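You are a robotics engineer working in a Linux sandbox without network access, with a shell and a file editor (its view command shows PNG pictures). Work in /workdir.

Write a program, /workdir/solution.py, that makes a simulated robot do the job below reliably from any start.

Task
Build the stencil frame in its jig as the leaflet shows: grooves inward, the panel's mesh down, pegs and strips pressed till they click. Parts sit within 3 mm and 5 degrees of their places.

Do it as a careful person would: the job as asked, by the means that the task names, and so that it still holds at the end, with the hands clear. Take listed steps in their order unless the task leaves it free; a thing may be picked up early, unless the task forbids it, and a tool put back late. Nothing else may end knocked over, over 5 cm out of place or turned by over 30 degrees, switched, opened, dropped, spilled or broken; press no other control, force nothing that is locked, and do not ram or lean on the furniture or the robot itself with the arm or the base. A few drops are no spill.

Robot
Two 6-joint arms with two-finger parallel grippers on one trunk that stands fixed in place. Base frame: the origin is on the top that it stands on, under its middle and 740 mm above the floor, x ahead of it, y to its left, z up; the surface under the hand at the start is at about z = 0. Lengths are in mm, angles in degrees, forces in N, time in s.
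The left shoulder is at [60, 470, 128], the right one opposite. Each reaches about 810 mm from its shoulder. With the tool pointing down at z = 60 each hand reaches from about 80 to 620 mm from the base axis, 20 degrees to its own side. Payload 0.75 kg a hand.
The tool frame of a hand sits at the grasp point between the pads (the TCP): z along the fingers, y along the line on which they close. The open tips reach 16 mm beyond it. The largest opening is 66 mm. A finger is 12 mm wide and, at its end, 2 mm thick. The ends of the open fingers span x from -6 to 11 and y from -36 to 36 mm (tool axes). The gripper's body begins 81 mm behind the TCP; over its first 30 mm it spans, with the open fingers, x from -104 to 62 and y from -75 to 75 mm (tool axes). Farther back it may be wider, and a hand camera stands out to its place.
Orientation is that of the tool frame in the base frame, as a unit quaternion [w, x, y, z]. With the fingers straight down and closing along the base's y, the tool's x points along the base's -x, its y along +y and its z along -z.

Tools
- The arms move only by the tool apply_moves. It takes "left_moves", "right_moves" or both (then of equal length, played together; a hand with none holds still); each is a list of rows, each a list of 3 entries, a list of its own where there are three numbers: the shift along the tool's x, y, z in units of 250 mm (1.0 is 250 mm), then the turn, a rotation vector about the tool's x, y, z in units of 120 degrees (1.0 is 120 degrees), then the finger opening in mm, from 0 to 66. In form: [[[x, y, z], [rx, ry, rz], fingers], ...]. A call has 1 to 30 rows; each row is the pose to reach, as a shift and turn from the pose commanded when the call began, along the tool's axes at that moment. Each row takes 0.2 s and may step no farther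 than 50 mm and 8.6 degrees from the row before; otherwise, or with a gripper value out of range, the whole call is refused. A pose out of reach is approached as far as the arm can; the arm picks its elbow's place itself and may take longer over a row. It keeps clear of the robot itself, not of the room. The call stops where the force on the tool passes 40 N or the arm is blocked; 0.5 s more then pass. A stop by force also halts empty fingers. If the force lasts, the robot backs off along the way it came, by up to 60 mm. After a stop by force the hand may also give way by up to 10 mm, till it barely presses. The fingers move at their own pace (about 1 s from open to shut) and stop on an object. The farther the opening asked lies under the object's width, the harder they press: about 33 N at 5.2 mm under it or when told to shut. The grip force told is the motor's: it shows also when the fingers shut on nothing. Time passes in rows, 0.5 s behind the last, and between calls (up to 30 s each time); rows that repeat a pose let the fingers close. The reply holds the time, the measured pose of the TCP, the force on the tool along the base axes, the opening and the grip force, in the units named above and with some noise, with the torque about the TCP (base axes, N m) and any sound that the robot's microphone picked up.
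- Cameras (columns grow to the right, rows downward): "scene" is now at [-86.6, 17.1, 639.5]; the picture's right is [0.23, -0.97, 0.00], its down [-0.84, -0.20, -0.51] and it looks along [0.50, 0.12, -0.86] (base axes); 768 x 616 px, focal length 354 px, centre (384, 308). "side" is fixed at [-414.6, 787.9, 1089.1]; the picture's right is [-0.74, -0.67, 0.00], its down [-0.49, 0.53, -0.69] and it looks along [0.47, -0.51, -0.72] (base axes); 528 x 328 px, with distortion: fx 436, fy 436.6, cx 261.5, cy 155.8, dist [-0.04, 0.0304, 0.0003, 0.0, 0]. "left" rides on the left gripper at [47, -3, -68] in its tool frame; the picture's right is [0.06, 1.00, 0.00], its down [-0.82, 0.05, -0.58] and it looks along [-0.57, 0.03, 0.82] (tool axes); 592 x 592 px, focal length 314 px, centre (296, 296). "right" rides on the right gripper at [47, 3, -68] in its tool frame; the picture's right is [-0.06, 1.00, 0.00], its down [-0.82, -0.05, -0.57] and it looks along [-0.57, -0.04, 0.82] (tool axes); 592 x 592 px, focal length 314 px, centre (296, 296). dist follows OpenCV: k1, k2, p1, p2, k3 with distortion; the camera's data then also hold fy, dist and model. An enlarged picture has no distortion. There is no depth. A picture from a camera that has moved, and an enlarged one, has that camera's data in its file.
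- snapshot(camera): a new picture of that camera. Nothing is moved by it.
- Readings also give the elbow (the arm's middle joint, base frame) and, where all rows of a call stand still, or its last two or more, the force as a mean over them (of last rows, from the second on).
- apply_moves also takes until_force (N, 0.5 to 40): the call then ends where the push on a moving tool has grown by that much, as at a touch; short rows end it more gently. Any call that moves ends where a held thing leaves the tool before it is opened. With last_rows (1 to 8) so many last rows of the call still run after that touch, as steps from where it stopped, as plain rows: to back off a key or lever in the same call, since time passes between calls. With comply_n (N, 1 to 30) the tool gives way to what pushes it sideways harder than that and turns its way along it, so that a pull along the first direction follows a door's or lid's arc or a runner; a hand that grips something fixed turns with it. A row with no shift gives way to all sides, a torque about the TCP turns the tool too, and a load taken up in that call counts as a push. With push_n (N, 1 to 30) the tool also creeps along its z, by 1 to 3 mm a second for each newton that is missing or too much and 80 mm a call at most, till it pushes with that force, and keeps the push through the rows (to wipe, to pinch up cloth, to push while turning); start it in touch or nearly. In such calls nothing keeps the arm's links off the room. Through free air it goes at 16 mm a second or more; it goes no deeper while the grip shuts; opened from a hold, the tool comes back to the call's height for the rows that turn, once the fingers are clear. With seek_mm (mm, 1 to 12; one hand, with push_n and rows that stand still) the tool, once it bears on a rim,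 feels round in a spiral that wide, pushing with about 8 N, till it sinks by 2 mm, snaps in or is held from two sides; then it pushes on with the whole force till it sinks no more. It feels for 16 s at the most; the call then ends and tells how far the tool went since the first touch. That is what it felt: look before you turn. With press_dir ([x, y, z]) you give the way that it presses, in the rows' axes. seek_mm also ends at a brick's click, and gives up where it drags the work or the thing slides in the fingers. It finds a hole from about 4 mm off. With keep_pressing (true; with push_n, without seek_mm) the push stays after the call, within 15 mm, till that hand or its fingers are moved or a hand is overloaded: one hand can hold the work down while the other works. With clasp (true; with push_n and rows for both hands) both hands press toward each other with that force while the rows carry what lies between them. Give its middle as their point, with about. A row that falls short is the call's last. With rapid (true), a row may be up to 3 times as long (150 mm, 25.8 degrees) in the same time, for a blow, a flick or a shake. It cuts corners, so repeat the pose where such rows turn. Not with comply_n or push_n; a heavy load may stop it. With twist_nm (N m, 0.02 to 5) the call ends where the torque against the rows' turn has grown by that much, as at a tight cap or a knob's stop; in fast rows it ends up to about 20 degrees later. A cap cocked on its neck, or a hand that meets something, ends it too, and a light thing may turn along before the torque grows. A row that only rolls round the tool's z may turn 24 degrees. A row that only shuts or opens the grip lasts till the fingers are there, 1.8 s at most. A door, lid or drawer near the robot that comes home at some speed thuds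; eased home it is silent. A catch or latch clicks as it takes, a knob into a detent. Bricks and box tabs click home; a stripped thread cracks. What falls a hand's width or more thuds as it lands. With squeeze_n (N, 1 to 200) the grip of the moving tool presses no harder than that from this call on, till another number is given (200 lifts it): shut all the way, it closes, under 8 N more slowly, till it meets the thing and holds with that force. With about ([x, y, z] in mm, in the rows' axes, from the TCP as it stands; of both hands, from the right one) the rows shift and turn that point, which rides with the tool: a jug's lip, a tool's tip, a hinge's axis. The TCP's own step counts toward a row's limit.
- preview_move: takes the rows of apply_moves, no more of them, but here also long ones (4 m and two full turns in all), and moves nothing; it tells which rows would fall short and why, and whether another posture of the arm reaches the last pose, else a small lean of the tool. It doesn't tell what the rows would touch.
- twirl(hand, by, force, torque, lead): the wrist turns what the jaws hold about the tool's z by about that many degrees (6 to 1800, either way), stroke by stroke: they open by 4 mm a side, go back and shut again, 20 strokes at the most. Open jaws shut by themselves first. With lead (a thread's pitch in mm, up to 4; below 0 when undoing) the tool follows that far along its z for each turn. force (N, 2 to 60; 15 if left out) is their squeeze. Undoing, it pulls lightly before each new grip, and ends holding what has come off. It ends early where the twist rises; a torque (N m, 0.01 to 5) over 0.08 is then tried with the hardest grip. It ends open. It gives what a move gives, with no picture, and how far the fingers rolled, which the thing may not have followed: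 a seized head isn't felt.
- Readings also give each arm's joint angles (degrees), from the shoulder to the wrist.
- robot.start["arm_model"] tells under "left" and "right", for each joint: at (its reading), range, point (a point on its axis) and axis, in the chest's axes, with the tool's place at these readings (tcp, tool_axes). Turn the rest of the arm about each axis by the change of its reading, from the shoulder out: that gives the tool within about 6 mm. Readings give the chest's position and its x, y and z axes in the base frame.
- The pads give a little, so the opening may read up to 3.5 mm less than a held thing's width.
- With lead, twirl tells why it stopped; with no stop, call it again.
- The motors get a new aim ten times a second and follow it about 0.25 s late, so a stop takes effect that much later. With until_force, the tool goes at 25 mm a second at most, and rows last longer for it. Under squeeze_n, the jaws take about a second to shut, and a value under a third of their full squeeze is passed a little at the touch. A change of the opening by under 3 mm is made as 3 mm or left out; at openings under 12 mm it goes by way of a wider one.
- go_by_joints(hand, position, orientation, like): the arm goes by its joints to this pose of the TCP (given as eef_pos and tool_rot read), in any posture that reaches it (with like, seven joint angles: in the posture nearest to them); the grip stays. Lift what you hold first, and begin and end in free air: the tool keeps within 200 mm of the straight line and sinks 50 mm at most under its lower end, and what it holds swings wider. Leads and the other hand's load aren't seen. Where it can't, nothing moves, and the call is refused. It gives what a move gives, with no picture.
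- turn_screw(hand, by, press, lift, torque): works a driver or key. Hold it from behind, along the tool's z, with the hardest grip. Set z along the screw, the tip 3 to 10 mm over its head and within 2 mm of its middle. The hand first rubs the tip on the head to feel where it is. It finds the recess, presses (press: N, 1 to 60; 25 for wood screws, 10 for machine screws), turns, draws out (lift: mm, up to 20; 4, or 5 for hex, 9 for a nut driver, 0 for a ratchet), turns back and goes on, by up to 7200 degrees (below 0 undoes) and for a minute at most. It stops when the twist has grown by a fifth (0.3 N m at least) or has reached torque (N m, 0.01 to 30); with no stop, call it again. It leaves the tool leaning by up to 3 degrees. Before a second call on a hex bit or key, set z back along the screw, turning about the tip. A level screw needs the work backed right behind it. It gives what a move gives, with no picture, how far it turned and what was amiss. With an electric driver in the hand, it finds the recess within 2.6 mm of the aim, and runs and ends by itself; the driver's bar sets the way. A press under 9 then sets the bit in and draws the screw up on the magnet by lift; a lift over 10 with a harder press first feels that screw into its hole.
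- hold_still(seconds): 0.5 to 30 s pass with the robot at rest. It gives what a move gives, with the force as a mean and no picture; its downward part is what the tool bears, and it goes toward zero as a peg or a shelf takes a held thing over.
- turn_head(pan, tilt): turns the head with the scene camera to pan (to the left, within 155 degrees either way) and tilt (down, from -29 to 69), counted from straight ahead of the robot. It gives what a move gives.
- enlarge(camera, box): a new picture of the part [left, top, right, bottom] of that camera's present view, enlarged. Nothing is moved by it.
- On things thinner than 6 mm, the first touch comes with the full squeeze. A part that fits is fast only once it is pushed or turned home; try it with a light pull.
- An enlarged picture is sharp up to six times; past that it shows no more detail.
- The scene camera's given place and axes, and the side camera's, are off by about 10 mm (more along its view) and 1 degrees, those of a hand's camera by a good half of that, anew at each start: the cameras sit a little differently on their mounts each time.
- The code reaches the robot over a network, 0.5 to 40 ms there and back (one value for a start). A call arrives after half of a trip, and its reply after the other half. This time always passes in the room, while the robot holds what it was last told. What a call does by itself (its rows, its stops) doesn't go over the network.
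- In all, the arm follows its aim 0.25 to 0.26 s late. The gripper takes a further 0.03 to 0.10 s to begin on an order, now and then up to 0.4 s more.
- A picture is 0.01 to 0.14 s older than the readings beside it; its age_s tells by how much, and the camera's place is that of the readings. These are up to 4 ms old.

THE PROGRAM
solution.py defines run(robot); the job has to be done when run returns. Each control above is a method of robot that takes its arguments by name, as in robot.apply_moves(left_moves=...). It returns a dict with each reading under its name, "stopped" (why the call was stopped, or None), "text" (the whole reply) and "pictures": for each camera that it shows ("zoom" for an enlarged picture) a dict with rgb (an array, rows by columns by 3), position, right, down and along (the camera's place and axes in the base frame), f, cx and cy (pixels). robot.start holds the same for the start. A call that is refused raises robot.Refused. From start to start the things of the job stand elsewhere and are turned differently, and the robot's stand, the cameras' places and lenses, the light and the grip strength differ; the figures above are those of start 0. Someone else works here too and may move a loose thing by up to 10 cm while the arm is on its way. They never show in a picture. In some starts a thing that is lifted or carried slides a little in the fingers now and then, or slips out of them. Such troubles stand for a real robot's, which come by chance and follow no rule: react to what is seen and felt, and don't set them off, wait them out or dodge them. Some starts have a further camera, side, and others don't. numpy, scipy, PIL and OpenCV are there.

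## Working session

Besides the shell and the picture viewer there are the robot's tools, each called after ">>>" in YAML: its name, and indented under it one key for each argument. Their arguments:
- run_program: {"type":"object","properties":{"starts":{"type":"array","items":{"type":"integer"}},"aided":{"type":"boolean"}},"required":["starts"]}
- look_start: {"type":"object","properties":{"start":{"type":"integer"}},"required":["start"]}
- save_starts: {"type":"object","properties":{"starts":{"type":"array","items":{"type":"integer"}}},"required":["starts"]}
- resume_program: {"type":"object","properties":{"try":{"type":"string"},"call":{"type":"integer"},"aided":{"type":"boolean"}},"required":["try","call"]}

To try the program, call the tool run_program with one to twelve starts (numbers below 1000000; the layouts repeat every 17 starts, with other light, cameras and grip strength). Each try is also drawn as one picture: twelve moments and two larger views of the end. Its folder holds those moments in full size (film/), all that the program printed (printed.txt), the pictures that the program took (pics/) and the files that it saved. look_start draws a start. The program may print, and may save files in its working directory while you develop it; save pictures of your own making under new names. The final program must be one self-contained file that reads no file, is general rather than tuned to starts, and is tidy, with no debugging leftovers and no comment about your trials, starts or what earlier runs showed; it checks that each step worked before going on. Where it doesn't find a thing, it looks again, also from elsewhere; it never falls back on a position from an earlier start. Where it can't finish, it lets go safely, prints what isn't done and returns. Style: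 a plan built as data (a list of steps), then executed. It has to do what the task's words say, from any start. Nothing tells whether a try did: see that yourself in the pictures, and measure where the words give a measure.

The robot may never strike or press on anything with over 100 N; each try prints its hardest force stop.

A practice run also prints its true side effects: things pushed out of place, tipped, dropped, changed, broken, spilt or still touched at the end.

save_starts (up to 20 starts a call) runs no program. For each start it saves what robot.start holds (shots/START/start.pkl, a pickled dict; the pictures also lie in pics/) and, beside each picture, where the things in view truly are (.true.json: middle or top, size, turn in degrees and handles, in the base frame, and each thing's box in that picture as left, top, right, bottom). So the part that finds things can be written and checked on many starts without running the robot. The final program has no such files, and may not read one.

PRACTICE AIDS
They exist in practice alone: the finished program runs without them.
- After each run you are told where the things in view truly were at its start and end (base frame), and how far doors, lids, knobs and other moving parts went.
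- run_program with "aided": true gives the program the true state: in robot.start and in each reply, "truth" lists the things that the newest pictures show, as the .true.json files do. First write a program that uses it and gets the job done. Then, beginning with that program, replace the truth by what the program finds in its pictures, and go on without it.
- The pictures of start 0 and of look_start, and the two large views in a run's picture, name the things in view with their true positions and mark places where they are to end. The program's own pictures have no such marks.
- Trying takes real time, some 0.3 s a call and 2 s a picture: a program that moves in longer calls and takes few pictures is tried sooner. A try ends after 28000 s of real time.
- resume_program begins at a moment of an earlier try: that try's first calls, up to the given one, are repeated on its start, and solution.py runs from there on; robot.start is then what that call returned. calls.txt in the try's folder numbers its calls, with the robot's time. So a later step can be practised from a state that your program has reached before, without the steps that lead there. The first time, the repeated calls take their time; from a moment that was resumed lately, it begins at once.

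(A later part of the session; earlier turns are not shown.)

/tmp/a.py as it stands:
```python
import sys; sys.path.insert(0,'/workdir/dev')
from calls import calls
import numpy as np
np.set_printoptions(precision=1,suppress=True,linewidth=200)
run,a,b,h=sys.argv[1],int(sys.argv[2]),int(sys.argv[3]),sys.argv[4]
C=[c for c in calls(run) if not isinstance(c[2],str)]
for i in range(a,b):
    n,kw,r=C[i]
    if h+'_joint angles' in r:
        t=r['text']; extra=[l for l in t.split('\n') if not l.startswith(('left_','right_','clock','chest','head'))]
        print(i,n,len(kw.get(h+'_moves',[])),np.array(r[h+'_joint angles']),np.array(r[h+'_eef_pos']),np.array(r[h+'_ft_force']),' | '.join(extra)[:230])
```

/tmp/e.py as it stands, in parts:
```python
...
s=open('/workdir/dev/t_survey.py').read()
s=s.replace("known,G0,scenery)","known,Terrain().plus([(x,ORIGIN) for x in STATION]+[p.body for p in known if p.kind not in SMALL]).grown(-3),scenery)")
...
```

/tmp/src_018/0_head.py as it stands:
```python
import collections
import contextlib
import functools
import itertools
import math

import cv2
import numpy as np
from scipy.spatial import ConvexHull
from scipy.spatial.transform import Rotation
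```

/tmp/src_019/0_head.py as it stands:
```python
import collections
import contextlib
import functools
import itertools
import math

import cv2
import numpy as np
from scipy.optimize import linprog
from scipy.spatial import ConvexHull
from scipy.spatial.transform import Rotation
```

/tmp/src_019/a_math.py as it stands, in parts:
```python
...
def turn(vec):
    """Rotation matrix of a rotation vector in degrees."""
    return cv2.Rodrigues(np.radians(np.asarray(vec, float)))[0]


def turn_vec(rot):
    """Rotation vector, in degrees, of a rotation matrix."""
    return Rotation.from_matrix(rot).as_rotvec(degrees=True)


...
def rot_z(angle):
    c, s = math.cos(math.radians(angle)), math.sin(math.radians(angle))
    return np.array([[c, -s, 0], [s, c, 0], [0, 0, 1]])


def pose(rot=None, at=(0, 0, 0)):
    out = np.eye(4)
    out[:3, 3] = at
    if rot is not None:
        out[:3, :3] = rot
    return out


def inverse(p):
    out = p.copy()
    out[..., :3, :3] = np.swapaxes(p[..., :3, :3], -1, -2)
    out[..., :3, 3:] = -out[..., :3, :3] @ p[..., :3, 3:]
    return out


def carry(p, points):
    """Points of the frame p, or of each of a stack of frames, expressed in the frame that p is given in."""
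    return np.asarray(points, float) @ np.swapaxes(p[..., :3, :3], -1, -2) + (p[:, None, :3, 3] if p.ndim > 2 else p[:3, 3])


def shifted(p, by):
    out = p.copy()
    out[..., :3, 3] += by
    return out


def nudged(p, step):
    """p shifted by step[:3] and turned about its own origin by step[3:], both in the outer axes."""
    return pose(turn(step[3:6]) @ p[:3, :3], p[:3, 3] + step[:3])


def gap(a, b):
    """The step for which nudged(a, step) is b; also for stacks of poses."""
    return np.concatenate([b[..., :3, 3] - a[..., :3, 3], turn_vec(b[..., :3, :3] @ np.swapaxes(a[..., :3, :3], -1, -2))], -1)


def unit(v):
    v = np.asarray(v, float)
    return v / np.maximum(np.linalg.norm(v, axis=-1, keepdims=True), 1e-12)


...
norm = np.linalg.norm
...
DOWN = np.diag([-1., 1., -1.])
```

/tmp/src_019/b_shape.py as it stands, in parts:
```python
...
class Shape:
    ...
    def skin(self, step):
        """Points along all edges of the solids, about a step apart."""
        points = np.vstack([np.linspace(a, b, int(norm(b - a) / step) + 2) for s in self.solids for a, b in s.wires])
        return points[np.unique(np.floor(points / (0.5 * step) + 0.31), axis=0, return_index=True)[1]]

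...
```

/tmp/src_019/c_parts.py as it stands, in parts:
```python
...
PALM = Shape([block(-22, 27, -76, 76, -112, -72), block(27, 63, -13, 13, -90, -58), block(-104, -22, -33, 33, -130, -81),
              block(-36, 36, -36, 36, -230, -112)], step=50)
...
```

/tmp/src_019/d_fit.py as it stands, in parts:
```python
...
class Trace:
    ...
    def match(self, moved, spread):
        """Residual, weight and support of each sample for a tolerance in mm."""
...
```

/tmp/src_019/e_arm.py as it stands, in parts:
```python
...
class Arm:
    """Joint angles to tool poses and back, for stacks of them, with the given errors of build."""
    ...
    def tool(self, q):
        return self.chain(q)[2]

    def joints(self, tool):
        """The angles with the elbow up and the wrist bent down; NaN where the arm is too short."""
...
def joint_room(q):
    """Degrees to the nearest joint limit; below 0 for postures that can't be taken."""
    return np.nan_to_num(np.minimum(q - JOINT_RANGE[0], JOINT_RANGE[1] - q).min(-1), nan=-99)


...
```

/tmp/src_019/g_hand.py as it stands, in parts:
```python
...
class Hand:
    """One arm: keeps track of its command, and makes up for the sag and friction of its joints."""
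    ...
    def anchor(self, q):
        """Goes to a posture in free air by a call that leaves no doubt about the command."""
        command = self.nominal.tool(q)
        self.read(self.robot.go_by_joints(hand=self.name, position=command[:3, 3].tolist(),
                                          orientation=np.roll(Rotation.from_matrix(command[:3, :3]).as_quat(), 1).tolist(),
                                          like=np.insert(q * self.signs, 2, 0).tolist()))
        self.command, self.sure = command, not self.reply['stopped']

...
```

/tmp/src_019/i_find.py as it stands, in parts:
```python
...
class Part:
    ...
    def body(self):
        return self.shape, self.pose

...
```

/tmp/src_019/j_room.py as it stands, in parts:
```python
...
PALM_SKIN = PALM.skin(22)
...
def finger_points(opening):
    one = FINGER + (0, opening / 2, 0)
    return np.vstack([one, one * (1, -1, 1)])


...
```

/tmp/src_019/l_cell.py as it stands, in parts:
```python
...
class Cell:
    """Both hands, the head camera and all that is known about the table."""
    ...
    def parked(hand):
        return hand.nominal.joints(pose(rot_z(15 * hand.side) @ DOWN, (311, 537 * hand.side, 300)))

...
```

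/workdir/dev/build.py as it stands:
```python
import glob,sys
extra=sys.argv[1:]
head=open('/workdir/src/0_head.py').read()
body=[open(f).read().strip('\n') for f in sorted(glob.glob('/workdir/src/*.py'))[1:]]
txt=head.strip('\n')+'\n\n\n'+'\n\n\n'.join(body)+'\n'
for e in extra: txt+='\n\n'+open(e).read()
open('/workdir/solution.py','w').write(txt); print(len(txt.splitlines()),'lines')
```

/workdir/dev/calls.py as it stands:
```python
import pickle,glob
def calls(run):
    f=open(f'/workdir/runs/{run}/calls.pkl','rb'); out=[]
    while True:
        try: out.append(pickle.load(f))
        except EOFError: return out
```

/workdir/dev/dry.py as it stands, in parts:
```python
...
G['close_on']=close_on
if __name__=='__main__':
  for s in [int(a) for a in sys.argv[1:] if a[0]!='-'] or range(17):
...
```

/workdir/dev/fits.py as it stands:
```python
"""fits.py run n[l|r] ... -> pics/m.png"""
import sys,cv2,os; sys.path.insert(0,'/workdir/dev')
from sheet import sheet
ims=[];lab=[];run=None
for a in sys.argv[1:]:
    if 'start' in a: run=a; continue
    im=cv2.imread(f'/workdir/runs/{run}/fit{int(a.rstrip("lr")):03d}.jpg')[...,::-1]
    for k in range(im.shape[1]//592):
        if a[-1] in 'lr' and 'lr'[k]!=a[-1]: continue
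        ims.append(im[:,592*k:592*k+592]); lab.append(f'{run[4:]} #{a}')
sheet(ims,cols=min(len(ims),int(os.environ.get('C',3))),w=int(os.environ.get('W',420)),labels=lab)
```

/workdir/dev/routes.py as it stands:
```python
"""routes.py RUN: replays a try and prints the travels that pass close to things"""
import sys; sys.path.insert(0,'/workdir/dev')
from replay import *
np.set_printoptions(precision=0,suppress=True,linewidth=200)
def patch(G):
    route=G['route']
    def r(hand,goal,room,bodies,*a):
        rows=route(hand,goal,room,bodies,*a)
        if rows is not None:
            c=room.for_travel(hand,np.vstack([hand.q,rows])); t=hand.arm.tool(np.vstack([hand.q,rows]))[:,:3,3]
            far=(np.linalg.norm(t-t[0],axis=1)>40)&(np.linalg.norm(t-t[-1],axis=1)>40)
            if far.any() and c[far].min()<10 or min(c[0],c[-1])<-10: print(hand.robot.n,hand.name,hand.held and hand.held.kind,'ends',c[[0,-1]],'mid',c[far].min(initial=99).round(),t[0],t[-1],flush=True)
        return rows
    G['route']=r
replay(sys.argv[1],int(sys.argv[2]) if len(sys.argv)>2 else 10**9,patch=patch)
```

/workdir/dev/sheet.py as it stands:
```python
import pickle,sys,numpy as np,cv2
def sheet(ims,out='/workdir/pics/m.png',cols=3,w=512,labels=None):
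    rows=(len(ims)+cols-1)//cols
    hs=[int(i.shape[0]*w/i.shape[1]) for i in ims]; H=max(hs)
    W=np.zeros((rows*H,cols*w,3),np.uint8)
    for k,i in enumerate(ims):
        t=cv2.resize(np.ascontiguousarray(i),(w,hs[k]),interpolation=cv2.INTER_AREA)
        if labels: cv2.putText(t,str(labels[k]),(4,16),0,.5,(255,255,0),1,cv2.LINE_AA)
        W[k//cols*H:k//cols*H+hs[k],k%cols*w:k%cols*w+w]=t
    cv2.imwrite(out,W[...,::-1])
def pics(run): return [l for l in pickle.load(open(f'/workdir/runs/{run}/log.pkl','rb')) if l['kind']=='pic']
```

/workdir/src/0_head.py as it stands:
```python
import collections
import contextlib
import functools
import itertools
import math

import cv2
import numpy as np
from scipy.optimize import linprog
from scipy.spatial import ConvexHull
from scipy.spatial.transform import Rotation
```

```bash
cd /workdir && cat > exp/body.py <<'E'
def run(robot):
    import pickle
    rng = np.random.default_rng(0); out = []
    hands = [Hand(robot, n) for n in ('left', 'right')]
    for h in hands: h.anchor(Cell.parked(h))
    for hand, count, centre in ((hands[1], 520, (60, -470)), (hands[0], 100, (60, 470)), (hands[1], 130, (-20, 0))):
        q0 = Cell.parked(hand); n = 0
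        while n < count:
            a = rng.uniform(-25, 85) * -hand.side if centre[1] else rng.uniform(-70, 20)
            out_dir = rot_z(a) @ X
            rot = turn(np.r_[rng.normal(0, 22, 2), 0]) @ rot_z(rng.uniform(0, 360)) @ DOWN
            z = rng.uniform(15, 60) if rng.uniform() < .6 else rng.uniform(60, 260)
            outer, inner = (pose(rot, np.r_[centre, z] + out_dir * r) for r in (270, 70))
            q = hand.nominal.joints(outer)
            if joint_room(q) < 8: continue
            line = hand.nominal.joints(np.array([nudged(outer, gap(outer, inner) * s) for s in np.linspace(0, 1, 41)]))
            ok = np.cumprod((joint_room(line) > 0) & (np.abs(np.diff(line, axis=0, prepend=line[:1])).max(1) < 15)).sum()
            if ok < 15: continue
            path = list(np.linspace(q0, q, 9)[1:]) + [line[ok - 1]]
            poses = hand.nominal.tool(np.array(path))
            rows = [[(s[:3, 3] / 250).tolist(), (turn_vec(s[:3, :3]) / 120).tolist(), 40.0] for s in inverse(hand.command) @ poses]
            n += 1
            try: text = robot.preview_move(**{hand.name + '_moves': rows})['text']
            except robot.Refused as e: text = 'REFUSED ' + str(e)
            out.append((hand.side, centre, poses[-2], poses[-1], text))
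    pickle.dump(out, open('body.pkl', 'wb'))
E
python3 dev/build.py exp/body.py
```

```text
2475 lines
```

>>> resume_program:
  try: "019_start28"
  call: 2

```text
start 28: the program ran to its end; ended at 19 s after 752 calls; force stops 0; side effects: none; picture: runs/020_start28/film.png
truly, at the start (base frame, mm): long frame bar middle [222.0, 404.0, 19.0], turned -90.0 degrees; short frame bar middle [448.0, -215.0, 19.0], turned -90.0 degrees; long frame bar middle [299.0, 380.0, 19.0], turned -90.0 degrees; short frame bar middle [510.0, -215.0, 19.0], turned -90.0 degrees; stencil panel middle [490.0, 461.0, 19.0], turned 152.0 degrees; corner peg middle [175.0, -105.0, 9.0], turned -3.0 degrees; corner peg middle [190.0, -340.0, 9.0], turned 105.0 degrees; corner peg middle [178.0, -282.0, 9.0], turned 173.0 degrees; corner peg middle [226.0, -381.0, 8.0], turned -46.0 degrees; locking strip middle [149.0, -114.0, 9.0], turned -58.0 degrees; locking strip middle [341.0, -216.0, 18.0], turned -180.0 degrees; locking strip middle [315.0, -103.0, 17.0], turned 8.0 degrees; locking strip middle [289.0, -389.0, 9.0], turned 146.0 degrees; locking strip middle [580.0, -182.0, 9.0], turned 126.0 degrees; locking strip middle [396.0, -347.0, 18.0], turned 89.0 degrees; frame jig middle [370.0, 80.0, 21.0], turned -90.0 degrees
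truly, at the end (base frame, mm): long frame bar middle [222.0, 404.0, 19.0], turned -90.0 degrees; short frame bar middle [448.0, -215.0, 19.0], turned -90.0 degrees; long frame bar middle [299.0, 380.0, 19.0], turned -90.0 degrees; short frame bar middle [510.0, -215.0, 19.0], turned -90.0 degrees; stencil panel middle [490.0, 461.0, 19.0], turned 152.0 degrees; corner peg middle [175.0, -105.0, 9.0], turned -3.0 degrees; corner peg middle [190.0, -340.0, 9.0], turned 105.0 degrees; corner peg middle [178.0, -282.0, 9.0], turned 173.0 degrees; corner peg middle [226.0, -381.0, 8.0], turned -46.0 degrees; locking strip middle [149.0, -114.0, 9.0], turned -58.0 degrees; locking strip middle [341.0, -216.0, 18.0], turned -180.0 degrees; locking strip middle [315.0, -103.0, 17.0], turned 8.0 degrees; locking strip middle [289.0, -389.0, 9.0], turned 146.0 degrees; locking strip middle [580.0, -182.0, 9.0], turned 126.0 degrees; locking strip middle [396.0, -347.0, 18.0], turned 89.0 degrees
```

```bash
cd /workdir && cp runs/020_start28/body.pkl dev/ && cat > dev/body.py <<'E'
import sys; sys.path.insert(0,'/workdir/dev')
from load import *
import re,collections
D=pickle.load(open('/workdir/dev/body.pkl','rb'))
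if __name__=='__main__':
    c=collections.Counter(re.sub(r'[-\d.]+','N',t)[:330] for *_,t in D)
    for k,v in c.most_common(6): print(v,k)
E
OMP_NUM_THREADS=1 python3 dev/body.py
```

```text
377 right hand would fall short: row N (row N: the arm would meet the robot's body; short by N mm and N degrees; no clear posture reaches the last pose from here)
163 every row is in reach
63 left hand would fall short: row N (row N: the arm would meet the robot's body; short by N mm and N degrees; no clear posture reaches the last pose from here)
53 right hand would fall short: row N (row N: the arm would meet the robot's body; short by N mm and N degrees; no clear posture reaches the last pose from here; it does with the tool turned by [N, N, N] degrees about the base axes)
24 right hand would fall short: row N, N, N (row N: joint N at its end (N is at the shoulder); short by N mm and N degrees; no clear posture reaches the last pose from here)
20 right hand would fall short: row N, N (row N: joint N at its end (N is at the shoulder); short by N mm and N degrees; no clear posture reaches the last pose from here)
```

```bash
cd /workdir && cat >> dev/body.py <<'E'
np.set_printoptions(precision=1,suppress=True,linewidth=200)
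B=[];OK=[]
for side,centre,a,b,t in D:
    m=re.match(r"\w+ hand would fall short: row 9 \(row 9: the arm would meet the robot's body; short by ([\d.]+) mm",t)
    if m:
        d=unit(a[:3,3]-b[:3,3]); B.append((side,centre,shifted(b,d*float(m.group(1)))))
    elif t.startswith('every row'): OK.append((side,centre,b))
def radial(side,centre,tool):
    p=carry(tool,PALM.skin(6)); f=carry(tool,finger_points(40)); r=norm(p[:,:2]-centre,axis=1); return p,r,f,norm(f[:,:2]-centre,axis=1)
if __name__=='__main__':
  print(len(B),len(OK))
  for pole in (0,1):
    print('pole' if pole else 'shoulder')
    rows=[]
    for side,centre,tool in B:
        if (centre[1]==0)!=pole: continue
        p,r,f,fr=radial(side,centre,tool); i=r.argmin(); q=Arm(side).joints(tool)
        rows.append([tool[2,3],r[i],p[i,2],fr.min(),f[fr.argmin(),2],q[1],q[2],q[4],q[5]])
    rows=np.array(rows); print(len(rows))
    for lo,hi in ((0,100),(100,130),(130,160),(160,200),(200,250),(250,500)):
        s=rows[(rows[:,2]>=lo)&(rows[:,2]<hi)]
        if len(s): print(lo,hi,len(s),'palm r',np.percentile(s[:,1],[0,10,50,90,100]),'finger r',np.percentile(s[:,3],[0,10,50,100]),'elbow',np.percentile(s[:,6],[0,50,100]))
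E
OMP_NUM_THREADS=1 python3 dev/body.py | tail -16
```

```text
shoulder
431
0 100 42 palm r [ 75.8  80.4 105.9 112.8 129.4] finger r [103.1 107.8 123.7 215.8] elbow [140.9 150.9 158.2]
100 130 146 palm r [ 37.1  75.1 100.2 116.9 151.7] finger r [ 86.1 106.8 119.8 204.1] elbow [131.7 149.6 163.6]
130 160 108 palm r [ 40.2  71.7  97.9 129.5 165.5] finger r [ 65.  106.1 119.9 136.7] elbow [128.7 148.4 160.9]
160 200 53 palm r [  8.1  44.3  85.6 126.2 145.1] finger r [ 27.8  62.5 107.3 138.2] elbow [132.  147.1 158. ]
200 250 48 palm r [  1.8  15.1  64.7 101.  105.4] finger r [ 28.3  42.  107.1 161.5] elbow [137.2 157.5 164. ]
250 500 34 palm r [ 2.1  5.4 32.6 73.9 85.4] finger r [ 13.6  24.6  61.7 126.9] elbow [138.4 157.  166.1]
pole
68
0 100 3 palm r [24.9 28.  40.5 57.1 61.2] finger r [ 37.3  41.1  56.6 150.9] elbow [104.7 115.1 124.2]
100 130 27 palm r [15.2 22.1 46.1 63.6 84.9] finger r [ 30.   56.5  67.7 147.5] elbow [ 61.9 103.3 131.4]
130 160 14 palm r [  3.7  15.5  42.5  79.6 108.1] finger r [ 40.   51.4  65.  102.4] elbow [ 64.2  97.6 125.8]
160 200 13 palm r [ 4.  10.8 27.5 69.8 79.5] finger r [27.4 33.3 48.5 82.2] elbow [ 63.6 103.7 130.6]
200 250 8 palm r [ 2.1  2.4 25.4 33.8 36.9] finger r [54.7 58.3 77.8 86.7] elbow [ 67.2  77.2 103.3]
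250 500 3 palm r [ 2.2  4.9 15.4 17.2 17.6] finger r [41.7 44.  53.  64.1] elbow [80.6 96.  96.9]
```

```bash
cd /workdir && cat > /tmp/fitb.py <<'E'
import sys; sys.path.insert(0,'/workdir/dev')
from body import *
from scipy.optimize import least_squares
T=np.array([shifted(t,-np.r_[c,0]) for s,c,t in B if c[1]]); S=np.array([s for s,c,t in B if c[1]])
Q=np.array([Arm(s).joints(t) for s,c,t in B if c[1]])
ang=np.degrees(np.arctan2(T[:,1,3],T[:,0,3]))*-S
r=norm(T[:,:2,3],axis=1); lean=np.degrees(np.arccos(-T[:,2,2]))
for lo,hi in ((15,30),(30,45),(45,60),(60,100),(100,150),(150,200),(200,260)):
    s=(T[:,2,3]>=lo)&(T[:,2,3]<hi)
    print(lo,hi,s.sum(),np.percentile(r[s],[0,10,30,50,70,90,100]))
s=(T[:,2,3]<60)
for a in range(-30,90,15):
    k=s&(ang>=a)&(ang<a+15)
    if k.any(): print('ang',a,k.sum(),np.percentile(r[k],[0,10,30,50,70,90,100]))
def dist(x,T,K):
    h=x[:4*K].reshape(K,4); b=x[4*K:].reshape(-1,4)   # b: top z, radius, round, -
    c=carry(T,h[:,:3]); rr=norm(c[...,:2],axis=-1)[...,None]; z=c[...,2][...,None]
    a,bb=rr-b[:,1],z-b[:,0]
    d=np.hypot(np.maximum(a,0),np.maximum(bb,0))+np.minimum(np.maximum(a,bb),0)-h[:,3,None]
    return d.reshape(len(T),-1).min(1)
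best=None; rng=np.random.default_rng(0)
h0=np.array([(0,25,0,15),(0,-25,0,15),(0,40,-45,20),(0,-40,-45,20),(0,60,-90,25),(0,-60,-90,25),(-85,0,-100,30),(50,0,-75,20),(0,0,-150,40),(0,0,-200,40)],float)
for k in range(6):
    x0=np.r_[(h0+rng.normal(0,4*(k>0),h0.shape)).ravel(),[20,100,0,0,80,80,0,0,160,50,0,0]]
    f=least_squares(lambda x:np.r_[dist(x,T,len(h0)),(x-x0)/30],x0,loss='soft_l1',f_scale=3,max_nfev=60)
    if best is None or f.cost<best.cost: best=f
x=best.x; print(x[:40].reshape(-1,4),x[40:].reshape(-1,4)[:,:2]); e=dist(x,T,10); print(np.percentile(e,[0,1,5,25,50,75,95,99,100]))
for i in np.argsort(-np.abs(e))[:14]: print(e[i].round(),T[i,:3,3],ang[i].round(),Q[i])
E
OMP_NUM_THREADS=1 python3 /tmp/fitb.py
```

```text
15 30 102 [118.  136.1 149.3 168.  176.  202.3 269. ]
30 45 104 [123.  141.3 153.9 166.5 185.  198.  239. ]
45 60 122 [121.  139.  151.  161.  177.7 196.  248. ]
60 100 49 [105.  134.  144.  150.  156.6 165.2 200. ]
100 150 46 [ 77.   82.   94.  103.  112.  132.5 175. ]
150 200 7 [ 73.   73.   83.4  92.   97.2  98.8 100. ]
200 260 1 [79. 79. 79. 79. 79. 79. 79.]
ang -30 33 [128.  148.  160.6 171.  185.  197.6 243. ]
ang -15 43 [125.  133.4 149.2 158.  167.8 191.4 241. ]
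ang 0 47 [121.  136.8 145.  163.  175.6 199.4 239. ]
ang 15 55 [132.  142.  162.2 167.  183.  195.2 248. ]
ang 30 42 [123.  143.4 154.3 166.  182.2 191.  269. ]
ang 45 39 [118.  142.6 152.4 169.  177.6 211.  254. ]
ang 60 47 [120.  139.4 147.8 158.  170.4 187.8 219. ]
ang 75 22 [119.  125.1 147.  165.  178.8 204.5 226. ]
[[   0.4   33.9    2.9   25.5]
 [   0.5  -30.3    0.6   27.6]
 [   1.7   41.4  -47.1   39.6]
 [   1.2  -40.2  -42.3   39.9]
 [   0.2   47.  -102.9   49.5]
 [   0.8  -61.9  -82.5   32.9]
 [ -89.    -0.4 -114.6   43.4]
 [  57.3   -8.2  -87.9   21.5]
 [   4.8    6.4 -155.    35.3]
 [  -7.1   -3.9 -212.4   35.4]] [[ 20.  100. ]
 [ 79.4 100.5]
 [173.5  24.8]]
[-17.4 -12.2  -8.3  -3.2   0.    3.2   7.4   9.9  16.9]
-17.0 [  59.7 -101.8   16.1] 60.0 [ -59.8    4.7  142.6    0.1   72.5 -152.7]
17.0 [ 77.3  10.2 148.8] 7.0 [ 57.4 -39.3 145.4 -17.9 102.8  25.9]
-13.0 [ 93.9  -4.8 141.2] -3.0 [ -53.5  -59.   150.3   21.3   92.7 -104.3]
-13.0 [183.  -75.7  44.7] -22.0 [-57.4 -23.  160.   49.6  48.2  70.1]
-12.0 [109.8 -30.7 133.7] -16.0 [ 67.5 -60.8 157.7 -35.   99.2  65.3]
-12.0 [ 61.2 147.8  30.3] 68.0 [ 99.6  -3.9 147.2 -27.6  66.6 125.7]
-12.0 [ 17.3 117.7  26. ] 82.0 [ 66.5  -7.4 148.5   9.7  67.5 -12.7]
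-12.0 [  58.6 -132.6   53.8] 66.0 [ -28.8  -24.9  155.8  -29.2   64.9 -140.1]
-12.0 [ 45.8 110.9  22.9] 68.0 [ 40.9  21.4 136.1  15.6  86.2 109. ]
11.0 [ 89.2  59.1 112.1] 34.0 [ 70.  -18.4 143.7 -18.6  94.  137.3]
-11.0 [  80.5 -159.9   50. ] 63.0 [-69.8 -34.6 158.2   8.7  42.3 -86.2]
11.0 [179.  -79.9  51. ] 24.0 [  4.8 -27.9 159.  -41.1  46.  103.7]
11.0 [159.4 -61.9  17.5] -21.0 [ -16.7  -10.9  148.1   -4.8   53.  -122.3]
-11.0 [ 68.2 118.8  38.9] 60.0 [ 54.9 -18.5 150.1   4.   62.7 -45.6]
```

```bash
cd /workdir
sed -n '/STEP seat peg 3/,/STEP seat panel/p' runs/019_start0/out.txt | grep -v "there\|board\|push\|holes" | cut -c1-175 | head -64
```

```text
STEP seat peg 3 313 555.1
  pick peg [368.38 -75.93  26.64] tilt 2.33 cost 2.8 [('right', 18.0, 32.0, 2)]
    lying peg [ 0.74  1.3   0.06 -0.53  4.41 -0.37] 0.67 #36@317
    reach 0.9 [-0.22 -0.88  0.59  0.17  0.04 -0.01]
    close 18.0 16.0 32.8
    wring -60 2 1.85 [-7.4, -6.4, -1.4] 16.0
    wring 60 4 4.93 [-5.8, -3.5, 0.0] 16.2
    wring -60 6 6.68 [-6.7, -5.9, 2.6] 16.0
    wring 60 8 8.8 [-1.8, -3.3, 0.5] 16.0
    wring -60 10 11.03 [-6.5, -6.7, 3.4] 15.6
    wring 60 12 11.57 [-7.2, -5.0, 4.2] 16.0
  STOP 327 stopped in row 9 (right hand): the held thing left the tool; the commanded pose is now the meas
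TROUBLE seat peg 3 the peg has slipped in the fingers 327 [('fit_part', 2313), ('pick_up', 2140), ('wring_out', 2108), ('follow', 819), ('send', 808)]
  survey 6 [('panel', [-356, 130, 19], 0.71), ('strip', [355, 19, 20], 0.94), ('strip', [235, -75, 20], 0.91), ('strip', [437, -23, 18], 0.85), ('strip', [406, -205, 9], 0.82)
STEP seat peg 3 338 604.6
  pick peg [ 428.82 -127.26   17.63] tilt 88.97 cost 7.53 [('right', 7.8, 21.8, 1), ('left', 18.0, 30.0, 71)]
    lying peg [-0.38  0.13 -0.98 -1.92 -1.81 -2.53] 0.66 #37@340
    reach 0.72 [-0.5  -0.52 -0.61 -0.2  -0.24  0.19]
    close 7.8 6.5 33.1
    fit [-0.72  0.05 -0.91  0.01  1.81 -0.17] [(22, 0.87)] cam 0.0 #38@345
  plan right inf 5.69 0 [('right', 6.5, 92), ('left', 18.0, 15)]
    fit [ 0.06  0.02 -0.25 -0.01 -0.71 -0.48] [(22, 0.87), (61, 0.57)] cam 0.48 #39@351
    reach 1.07 [ 0.54 -0.93 -0.82  0.1  -0.58 -0.22]
    close 18.0 16.3 32.8
    fit [ 0.45  0.15  0.61  0.5   1.62 -0.05] [(42, 0.9), (66, 0.82)] cam 0.51 #40@362
  plan left 1.62 1.62 1 [('left', 16.3, 17)]
    fit [ 0.06  0.08 -0.18  0.04  0.21 -0.01] [(42, 0.82), (48, 0.87)] cam 0.43 #41@371
    hover 0.81 [-0.31  0.37 -0.96  0.3  -0.77 -1.77]
    enter -4.44 [-1.37 -0.43 13.56  0.16 -0.65 -1.85] [-1.17 -0.33]
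    lower 0.91 [-0.4   0.32  1.64  0.02 -0.35 -0.16]
STEP press peg 3 till it clicks 381 681.1
  HEARD 387 snap
    pressed True 0.69
STEP seat peg 4 389 694.2
  pick peg [371.55 -72.18  26.65] tilt 4.95 cost 3.38 [('right', 18.0, 32.0, 11)]
    lying peg [-3.59 -4.25  0.77  2.21  2.75  0.4 ] 0.71 #42@394
  pick peg [367.96 -76.43  27.42] tilt 5.32 cost 4.19 [('right', 18.0, 32.0, 10)]
    lying peg [-0.29  0.96  0.47  1.07  1.97 -1.4 ] 0.74 #43@396
    reach 0.68 [ 0.25 -0.63  0.08  0.12  0.11  0.14]
    close 18.0 16.7 33.4
    wring -60 2 0.73 [10.6, 3.6, -4.6] 16.3
    wring 45 4 2.15 [-9.8, -8.4, 0.0] 16.3
    wring -60 6 4.49 [12.9, 6.5, -7.8] 16.2
    wring 45 8 8.14 [-8.2, -5.9, -0.7] 16.3
    wring -60 10 11.71 [10.1, 4.7, -1.0] 16.3
    wring 45 12 12.07 [-8.5, -5.8, -0.6] 16.3
    wring -60 14 14.78 [9.8, 5.6, -1.2] 16.3
    fit [ 2.28  0.05  0.61 -0.07 -9.96  0.01] [(39, 0.9)] cam 0.0 #44@409
  plan right inf 9.39 0 [('right', 16.7, 5), ('left', 7.8, 135)]
    fit [ 0.19 -0.06 -0.33 -0.29 -0.69 -0.02] [(38, 0.89), (77, 0.75)] cam 0.39 #45@416
    reach 3.63 [ 2.15 -2.93  1.86 -0.15 -1.27  0.15]
TROUBLE seat peg 4 something is in the way of the fingers 424 [('fit_part', 2318), ('bring', 2300), ('hand_over', 2156), ('reach_for', 2078)]
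    fit [-0.3   0.08  0.55  0.75  0.59  0.02] [(38, 0.88)] cam 0.0 #46@429
  set down peg [  66.33 -219.51   16.5 ] [0. 0. 1.]
  survey 7 [('panel', [-356, 130, 19], 0.71), ('strip', [355, 19, 20], 0.94), ('strip', [235, -75, 20], 0.91), ('strip', [437, -23, 18], 0.85), ('strip', [406, -205, 9], 0.82)
STEP seat peg 4 443 806.3
  pick peg [  65.91 -218.62   17.29] tilt 0.05 cost 3.15 [('right', 18.0, 32.0, 15)]
    lying peg [-0.74 -0.83 -3.18 -3.61  7.62  0.53] 0.53 #47@446
  pick peg [  65.16 -219.45   14.12] tilt 8.39 cost 3.02 [('right', 18.0, 32.0, 7)]
    lying peg [ 2.08  0.7  -0.48  2.83 -7.72  1.43] 0.48 #48@449
    reach 0.83 [-0.49  0.03  0.83  0.14  0.37 -0.15]
    close 18.0 16.3 33.1
    wring -60 2 0.58 [-4.3, -17.2, -1.5] 16.3
    wring 60 3.02 0.02 [0.7, 13.7, 7.2] 16.3
```

```bash
cd /workdir && grep -B7 "TROUBLE.*missed" runs/019_start19/out.txt runs/019_start25/out.txt runs/019_start29/out.txt -h | grep -v "there\|board" | cut -c1-170; grep -B4 "TROUBLE.*\(peg 4\|strip 4\)" runs/019_start29/out.txt | cut -c1-230; grep -B3 -A1 "TROUBLE" runs/019_start19/out.txt | head -4 | cut -c1-200; grep -h "reach " runs/019_*/out.txt | awk '{print $2}' | sort -n | awk '{a[NR]=$1} END{print NR, a[int(NR*.5)], a[int(NR*.9)], a[int(NR*.93)], a[int(NR*.95)]}'
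```

```text
    push left 21 [-0.88  0.35  4.08] [9.7, -8.4, 31.4] True
    pressed True 0.08
STEP seat peg 3 303 531.0
  pick peg [ 313.97 -107.76   17.68] tilt 91.53 cost 9.33 [('right', 12.0, 26.0, 2), ('left', 18.0, 30.0, 39)]
    lying peg [ 0.71 -1.87  1.9  -0.03 -1.3   0.32] 0.64 #34@306
    reach 0.61 [ 0.29 -0.54  0.5   0.43  0.29 -0.14]
    close 12.0 0.0 25.6
TROUBLE seat peg 3 the fingers missed a peg 312 [('fit_part', 2313), ('pick_up', 2137), ('close_on', 2086)]
--
  survey 6 [('panel', [-383, 79, 19], 0.71), ('strip', [433, -75, 17], 0.92), ('strip', [355, 19, 20], 0.9), ('strip', [283, -188, 8], 0.89), ('strip', [235, -77, 23], 0.
STEP seat peg 3 418 732.1
  pick peg [ 357.68 -112.52   18.65] tilt 92.89 cost 9.64 [('right', 12.0, 26.0, 15), ('left', 18.0, 30.0, 71)]
    lying peg [ 0.56  0.85  0.53  1.72 -2.86  1.05] 0.68 #46@420
    reach 0.73 [ 0.09 -0.61  0.73  0.07  0.25 -0.14]
    close 12.0 0.0 25.9
TROUBLE seat peg 3 the fingers missed a peg 428 [('fit_part', 2313), ('pick_up', 2137), ('close_on', 2086)]
--
    reach 0.59 [-0.22  0.54  0.59 -0.01 -0.11 -0.06]
    close 23.0 22.2 30.9
    fit [-1.26  0.19  0.45  0.4   0.97  0.72] [(103, 0.77), (121, 0.67)] cam 0.21 #71@645
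  plan left inf 6.27 0 [('left', 22.2, 59), ('right', 23.0, 15)]
    fit [-0.14  0.05 -0.06  0.64  0.21  1.04] [(103, 0.77), (83, 0.82)] cam 0.18 #72@652
    reach 0.57 [ 0.21 -0.02  0.57  0.63  0.19 -0.19]
    close 23.0 0.0 23.0
TROUBLE seat strip 5 the fingers missed a strip 660 [('fit_part', 2318), ('bring', 2300), ('hand_over', 2158), ('close_on', 2086)]
    holes [-0.49 -0.01]
    lower 0.64 [-0.23 -0.28  1.14  0.31  0.11  0.42]
    push left 5 [-0.4  -0.27 -0.54] [2.8, -7.2, 10.5] False
STEP press peg 4 till it clicks 372 664.2
TROUBLE press peg 4 till it clicks the right arm found no clear way 372 [('press_part', 2349), ('park', 1631), ('travel', 1627)]
--
    fit [-0.34 -0.05  0.38 -4.59  2.13 -0.87] [(90, 0.91), (176, 0.63)] cam 0.47 #61@544
    hover 1.22 [ 0.48 -0.38  1.56 -0.49 -0.18 -0.28]
    enter -0.42 [ 0.36 -1.49  8.58 -0.75  0.03 -0.13] [ 0.37 -1.62]
    holes [0. 0.]
TROUBLE seat strip 4 the right arm cannot go that way 549 [('fit_part', 2318), ('bring', 2299), ('seat', 2258), ('slide', 834)]
STEP seat long bar 1 54 121.6
  pick long bar [-300.41  -70.92   18.16] tilt 0.3 cost 2.8 [('left', 34.0, 48.0, 0)]
    lying long bar [ 14.47   0.44  23.03 -81.5    5.95   6.83] 0.5 #1@56
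TROUBLE seat long bar 1 a long bar is no longer where it was 56 [('fit_part', 2313), ('pick_up', 2125), ('watch_lying', 2034)]
254 0.71 0.99 1.12 1.78
```

```bash
cd /workdir && C=4 W=450 python3 dev/fits.py 019_start19 34 019_start25 46 019_start29 72; python3 /tmp/a.py 019_start29 544 550 right | sed 's/right joints allow.*//' | cut -c1-150;  python3 /tmp/a.py 019_start29 368 373 right | sed 's/right joints allow.*//' | cut -c1-150; python3 /tmp/a.py 019_start29 370 373 left | sed 's/left joints allow.*//' | cut -c1-150; python3 /tmp/a.py 019_start29 656 661 right | sed 's/right joints allow.*//' | cut -c1-150
```

```text
545 apply_moves 2 [ 47.3  62.4   0.   18.2  13.5  90.3 139.5] [445.9  17.5  71.4] [-11.3 -11.6  -0.6] 
546 apply_moves 3 [ 47.3  62.5   0.   15.6  13.6  91.5 139.4] [447.9  18.7  85.1] [-6.6 -7.2  0. ] 
547 apply_moves 3 [ 47.3  64.6   0.   13.9  13.6  92.6 139.5] [446.6  17.5  71.1] [-2.3 -2.2  1.6] 
548 apply_moves 3 [ 47.3  65.1   0.   12.   13.6  93.7 140.3] [446.4  17.4  75.2] [ 2.4  1.8 -5. ] 
549 apply_moves 5 [ 47.2  63.    0.   17.3  13.9  91.  139.6] [445.2  17.3  70.3] [-9.9 -9.8  9. ] 
368 apply_moves 0 [ 98.2  13.4   0.  137.1 -94.3  77.5  21.1] [ 208.5 -136.2  114.5] [0.  2.9 4.4] left joints allow a turn about the tool's z of: [15
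369 apply_moves 0 [ 98.2  13.4   0.  137.1 -94.3  77.5  21.1] [ 208.5 -136.2  114.5] [0.  2.4 4.7] left joints allow a turn about the tool's z of: [15
370 apply_moves 0 [ 98.2  13.4   0.  137.1 -94.3  77.5  21.1] [ 208.5 -136.2  114.5] [0.1 3.4 4.6] left joints allow a turn about the tool's z of: [15
371 apply_moves 0 [ 98.2  13.4   0.  137.1 -94.3  77.5  21.1] [ 208.5 -136.2  114.5] [0.4 3.1 4. ] left joints allow a turn about the tool's z of: [15
372 apply_moves 0 [ 98.2  13.4   0.  137.1 -94.3  77.5  21.1] [ 208.5 -136.2  114.5] [0.  3.8 4.9] left joints allow a turn about the tool's z of: [15
370 apply_moves 3 [ 65.3  42.9   0.   54.7   1.7  80.5 -25.9] [285.1 -33.7  67.4] [-4.2  8.2 -4. ] 
371 apply_moves 2 [ 65.3  42.9   0.   54.7   1.5  80.6 -25.9] [285.4 -33.3  67.4] [-4.3 10.6 -4.3] 
372 apply_moves 9 [ 65.3  41.6   0.   45.8   1.4  90.7 -25.8] [284.9 -32.  126.6] [-1.2  3.2 -7.5] 
656 apply_moves 3 [  84.5   -0.6    0.   119.5  -33.9   43.  -123.2] [173.1 -86.9 114.2] [ 2.   9.  -1.5] 
657 apply_moves 3 [  84.9   -0.6    0.   119.6  -35.2   41.7 -122. ] [171.3 -81.6 116.2] [0.8 2.4 3.7] 
658 apply_moves 3 [  85.    -0.6    0.   119.6  -36.4   43.3 -120.7] [175.4 -85.8 116.6] [0.5 0.3 2.7] 
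659 apply_moves 3 [  85.    -0.6    0.   119.6  -36.5   43.3 -120.7] [175.3 -86.3 116.1] [0.6 2.4 4.4] 
660 apply_moves 1 [  85.    -0.6    0.   119.6  -36.6   43.3 -120.5] [175.7 -86.3 116.4] [ 0.  -0.4 -0.5] 
```

View /workdir/pics/m.png

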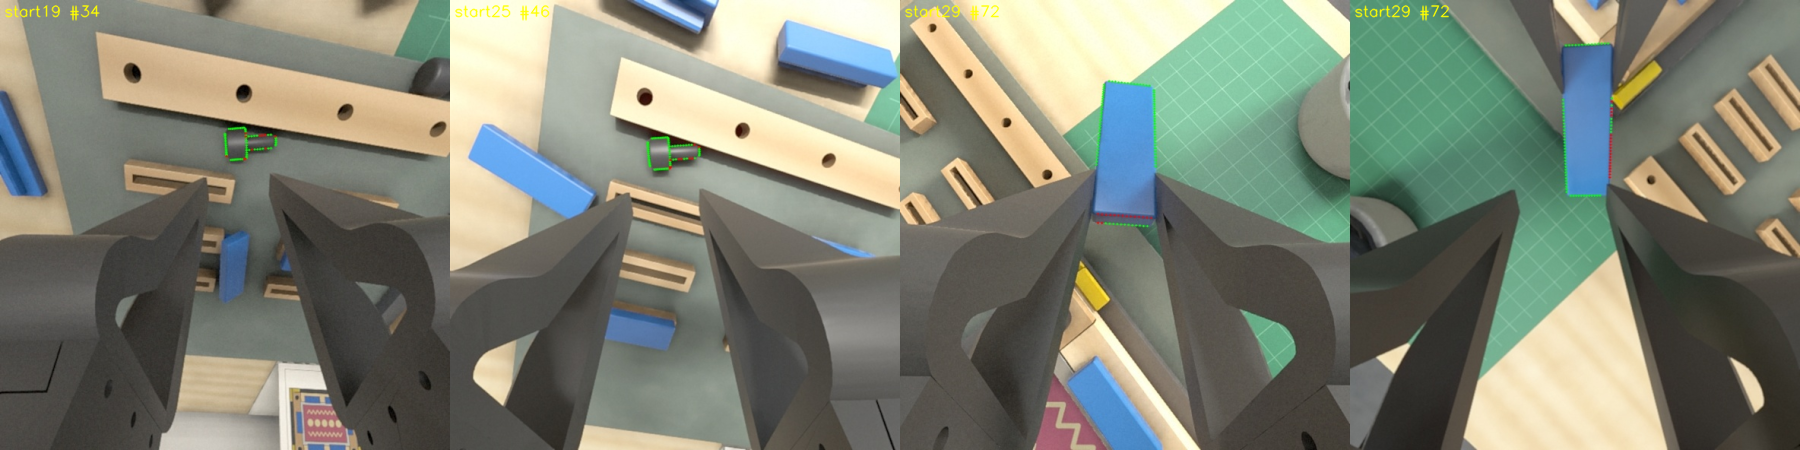

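```bash
cd /workdir && grep -h "    close" runs/01[6-9]_*/out.txt | awk '{k=$2; n[k]++; if($3<1) m[k]++} END{for(k in n) printf "%s:%d/%d  ", k, m[k], n[k]; print ""}'; cat > /tmp/fitb.py <<'E'
import sys; sys.path.insert(0,'/workdir/dev')
from body import *
from scipy.optimize import least_squares
T=np.array([shifted(t,-np.r_[c,0]) for s,c,t in B if c[1]])
print(len(PALM_SKIN),len(finger_points(40)))
def dist(x,T):
    out=[]
    for pts,extra in ((PALM_SKIN,0),(finger_points(40),x[4])):
        c=carry(T,pts); rr=norm(c[...,:2],axis=-1); z=c[...,2]
        out.append(np.minimum(np.maximum(rr-x[0],z-x[1]),np.maximum(rr-x[2],z-x[3])).min(1)-extra)
    return np.min(out,0)
for free in (1,0):
  f=least_squares(lambda x:dist(x*[1,1,1,1,free],T),[115,100,45,180,0],loss='soft_l1',f_scale=3,diff_step=.02)
  print(f.x,np.percentile(dist(f.x*[1,1,1,1,free],T),[0,1,5,25,50,75,95,99,100]))
P=np.array([shifted(t,-np.r_[c,0]) for s,c,t in B if not c[1]])
c=carry(P,np.vstack([PALM_SKIN,finger_points(40)])); print('pole',np.percentile(norm(c[...,:2],axis=-1).min(1),[0,25,50,75,95,100]))
# the falls seen in runs
x=f.x*[1,1,1,1,0]
for side,q in ((1,[-4.9,-27.9,150.9,4.8,60.5,86.3]),(-1,[20.2,-19.9,147.2,15.1,66.9,39.8]),(-1,[53,-13,148,-1,62,84]),(-1,[25,-37,150,12,65,81]),(-1,[67,-20,152,-15,55,-58]),(-1,[-12,-24,156,33,54,12])):
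    print(dist(x,shifted(Arm(side).tool(q),-np.array([60,470*side,0]))[None]),end=' ')
E
OMP_NUM_THREADS=1 python3 /tmp/fitb.py; grep -n "RACK_SLOTS\|PEDESTALS\|POLE\|fit_camera(\|\.scenery\|\.fixed" src/*.py | cut -c1-150 | grep -v "^src/l_cell\|^src/c_parts"; sed -n 62,90p src/h_survey.py; grep -n "^def drum" -A4 src/b_shape.py; grep -n "^def solve" -A32 src/d_fit.py
```

```text
7.8:0/31  10.5:0/23  18.0:0/72  23.0:1/107  5.2:0/2  8.0:0/8  12.0:2/26  10:0/2  20:0/7  34:0/113  
152 280
[112.3  81.4  40.  161.6   8.6] [-20.3 -14.4 -11.1  -4.9   0.2   4.2   9.5  11.8  15.5]
[120.6  83.7  46.3 169.6   0. ] [-23.6 -18.2 -12.6  -5.6  -0.2   4.9  10.1  13.7  17.3]
pole [ 2.4 21.3 37.3 52.5 69.6 81.2]
[-1.7] [-0.5] [-7.1] [6.1] [-3.] [-3.8] src/h_survey.py:28:def fit_camera(view, others, reach, sigma=(20, 20, 20, 3, 3, 3)):
src/h_survey.py:67:                camera, _, traces = fit_camera(view, [], 10)
src/m_plan.py:25:    return at[2, 2] > 0.9 and norm(at[:2, 3] - RACK_SLOTS, axis=1).min() < 6
        if abs(norm(a - b) - 2 * math.hypot(128, 101)) < 25:
            yaw = math.degrees(math.atan2(*(a - b)[1::-1]) - math.atan2(101, 128))
            jig = pose(rot_z(yaw), (a + b) / 2 * (1, 1, 0))
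            if norm(carry(jig, wanted)[:, None] - spots, axis=2).min(1).max() < 20:
                view.camera = inverse(jig) @ view.told
                camera, _, traces = fit_camera(view, [], 10)
                guesses.append((support(traces, 1.0), camera))
    score, camera = max(guesses, key=lambda g: g[0], default=(0, None))
    if score < 0.3:
        return None
    heading = turn_vec(camera[:3, :3] @ view.told[:3, :3].T)[2]
    aim = view.told[:3, 3] + view.told[:3, 2] * 300
    return pose(rot_z(heading), (camera[:3, 3] + camera[:3, 2] * 300 - rot_z(heading) @ aim) * (1, 1, 0)), camera


def colour_cast(views):
    """The factors on red, green and blue by which a camera's pictures of the board differ from its colour."""
    spots = np.array([(x, y, BOARD_TOP) for x in range(-430, 431, 10) for y in range(-155, 156, 10) if max(abs(x) - 30, abs(y)) > 135])
    seen = []
    for view in views:
        pixels = view.pixels(spots)
        column, row = pixels[((pixels > 0) & (pixels < view.size - 1)).all(1)].astype(int).T
        seen.append(view.rgb[row, column] + 1.0)
    seen = np.vstack(seen)
    ratios = seen / seen[:, 1:2] / BOARD_COLOUR
    ratios = ratios[(np.abs(ratios - 1) < 0.2).all(1) & (seen[:, 1] > 45)]
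    cast = np.median(ratios, axis=0) if len(ratios) else np.ones(3)
    close = (np.abs(ratios - cast) < 0.05).all(1)
    return ratios[close].mean(0) if close.any() else cast
24:def drum(x, y, radius, z0, z1, top_radius=None):
25-    ring = np.array([(math.cos(a), math.sin(a), 0) for a in np.arange(12) * math.pi / 6])
26-    return Solid(ring * radius + (x, y, z0), ring * (top_radius or radius) + (x, y, z1), edged=False)
27-
28-
167:def solve(layout, sigma, reach, finest=0.2, start=None, prior=None):
168-    """Finds the parameters for which the edges of some shapes lie on those of the pictures.
169-
170-    layout(x) lists (view, shape, pose of the shape in the camera, others that may hide it);
171-    sigma is how far each parameter is expected from 0; prior(x) gives further residuals.
172-    Returns the parameters, their covariance and each entry's share of edges found.
173-    """
174-    sigma = np.asarray(sigma, float)
175-    x = np.zeros(len(sigma)) if start is None else np.array(start, float)
176-    probes = np.diag(np.minimum(sigma, 0.05))
177-    spread, normal = max(reach / 2, finest), np.diag(sigma ** -2.0)
178-    for last in itertools.count():
179-        traces = [Trace(*entry, reach=2.5 * spread) for entry in layout(x)]
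180-        live = [i for i, t in enumerate(traces) if t.count]
181-        if not live:
182-            return x, np.diag(sigma ** 2), traces
183-        tried = [layout(x + d) for d in probes]
184-        slopes = [np.array([traces[i].moved(t[i][2]) for t in tried]).T / probes.diagonal() for i in live]
185-        if prior is not None:
186-            rest = prior(x)
187-            bend = np.array([prior(x + d) - rest for d in probes]).T / probes.diagonal()
188-        step = np.zeros(len(x))
189-        for _ in range(5):
190-            normal, pull = np.diag(sigma ** -2.0), -(x + step) / sigma ** 2
191-            if prior is not None:
192-                normal, pull = normal + bend.T @ bend, pull - bend.T @ (rest + bend @ step)
193-            for i, slope in zip(live, slopes):
194-                miss, weight, _ = traces[i].match(slope @ step, spread)
195-                weight = weight * max(0.5, min(spread, 4.0))
196-                normal, pull = normal + slope.T @ (slope * weight[:, None]), pull + slope.T @ (weight * miss)
197-            step += np.linalg.solve(normal, pull)
198-        x = x + step
199-        if spread <= finest:
```

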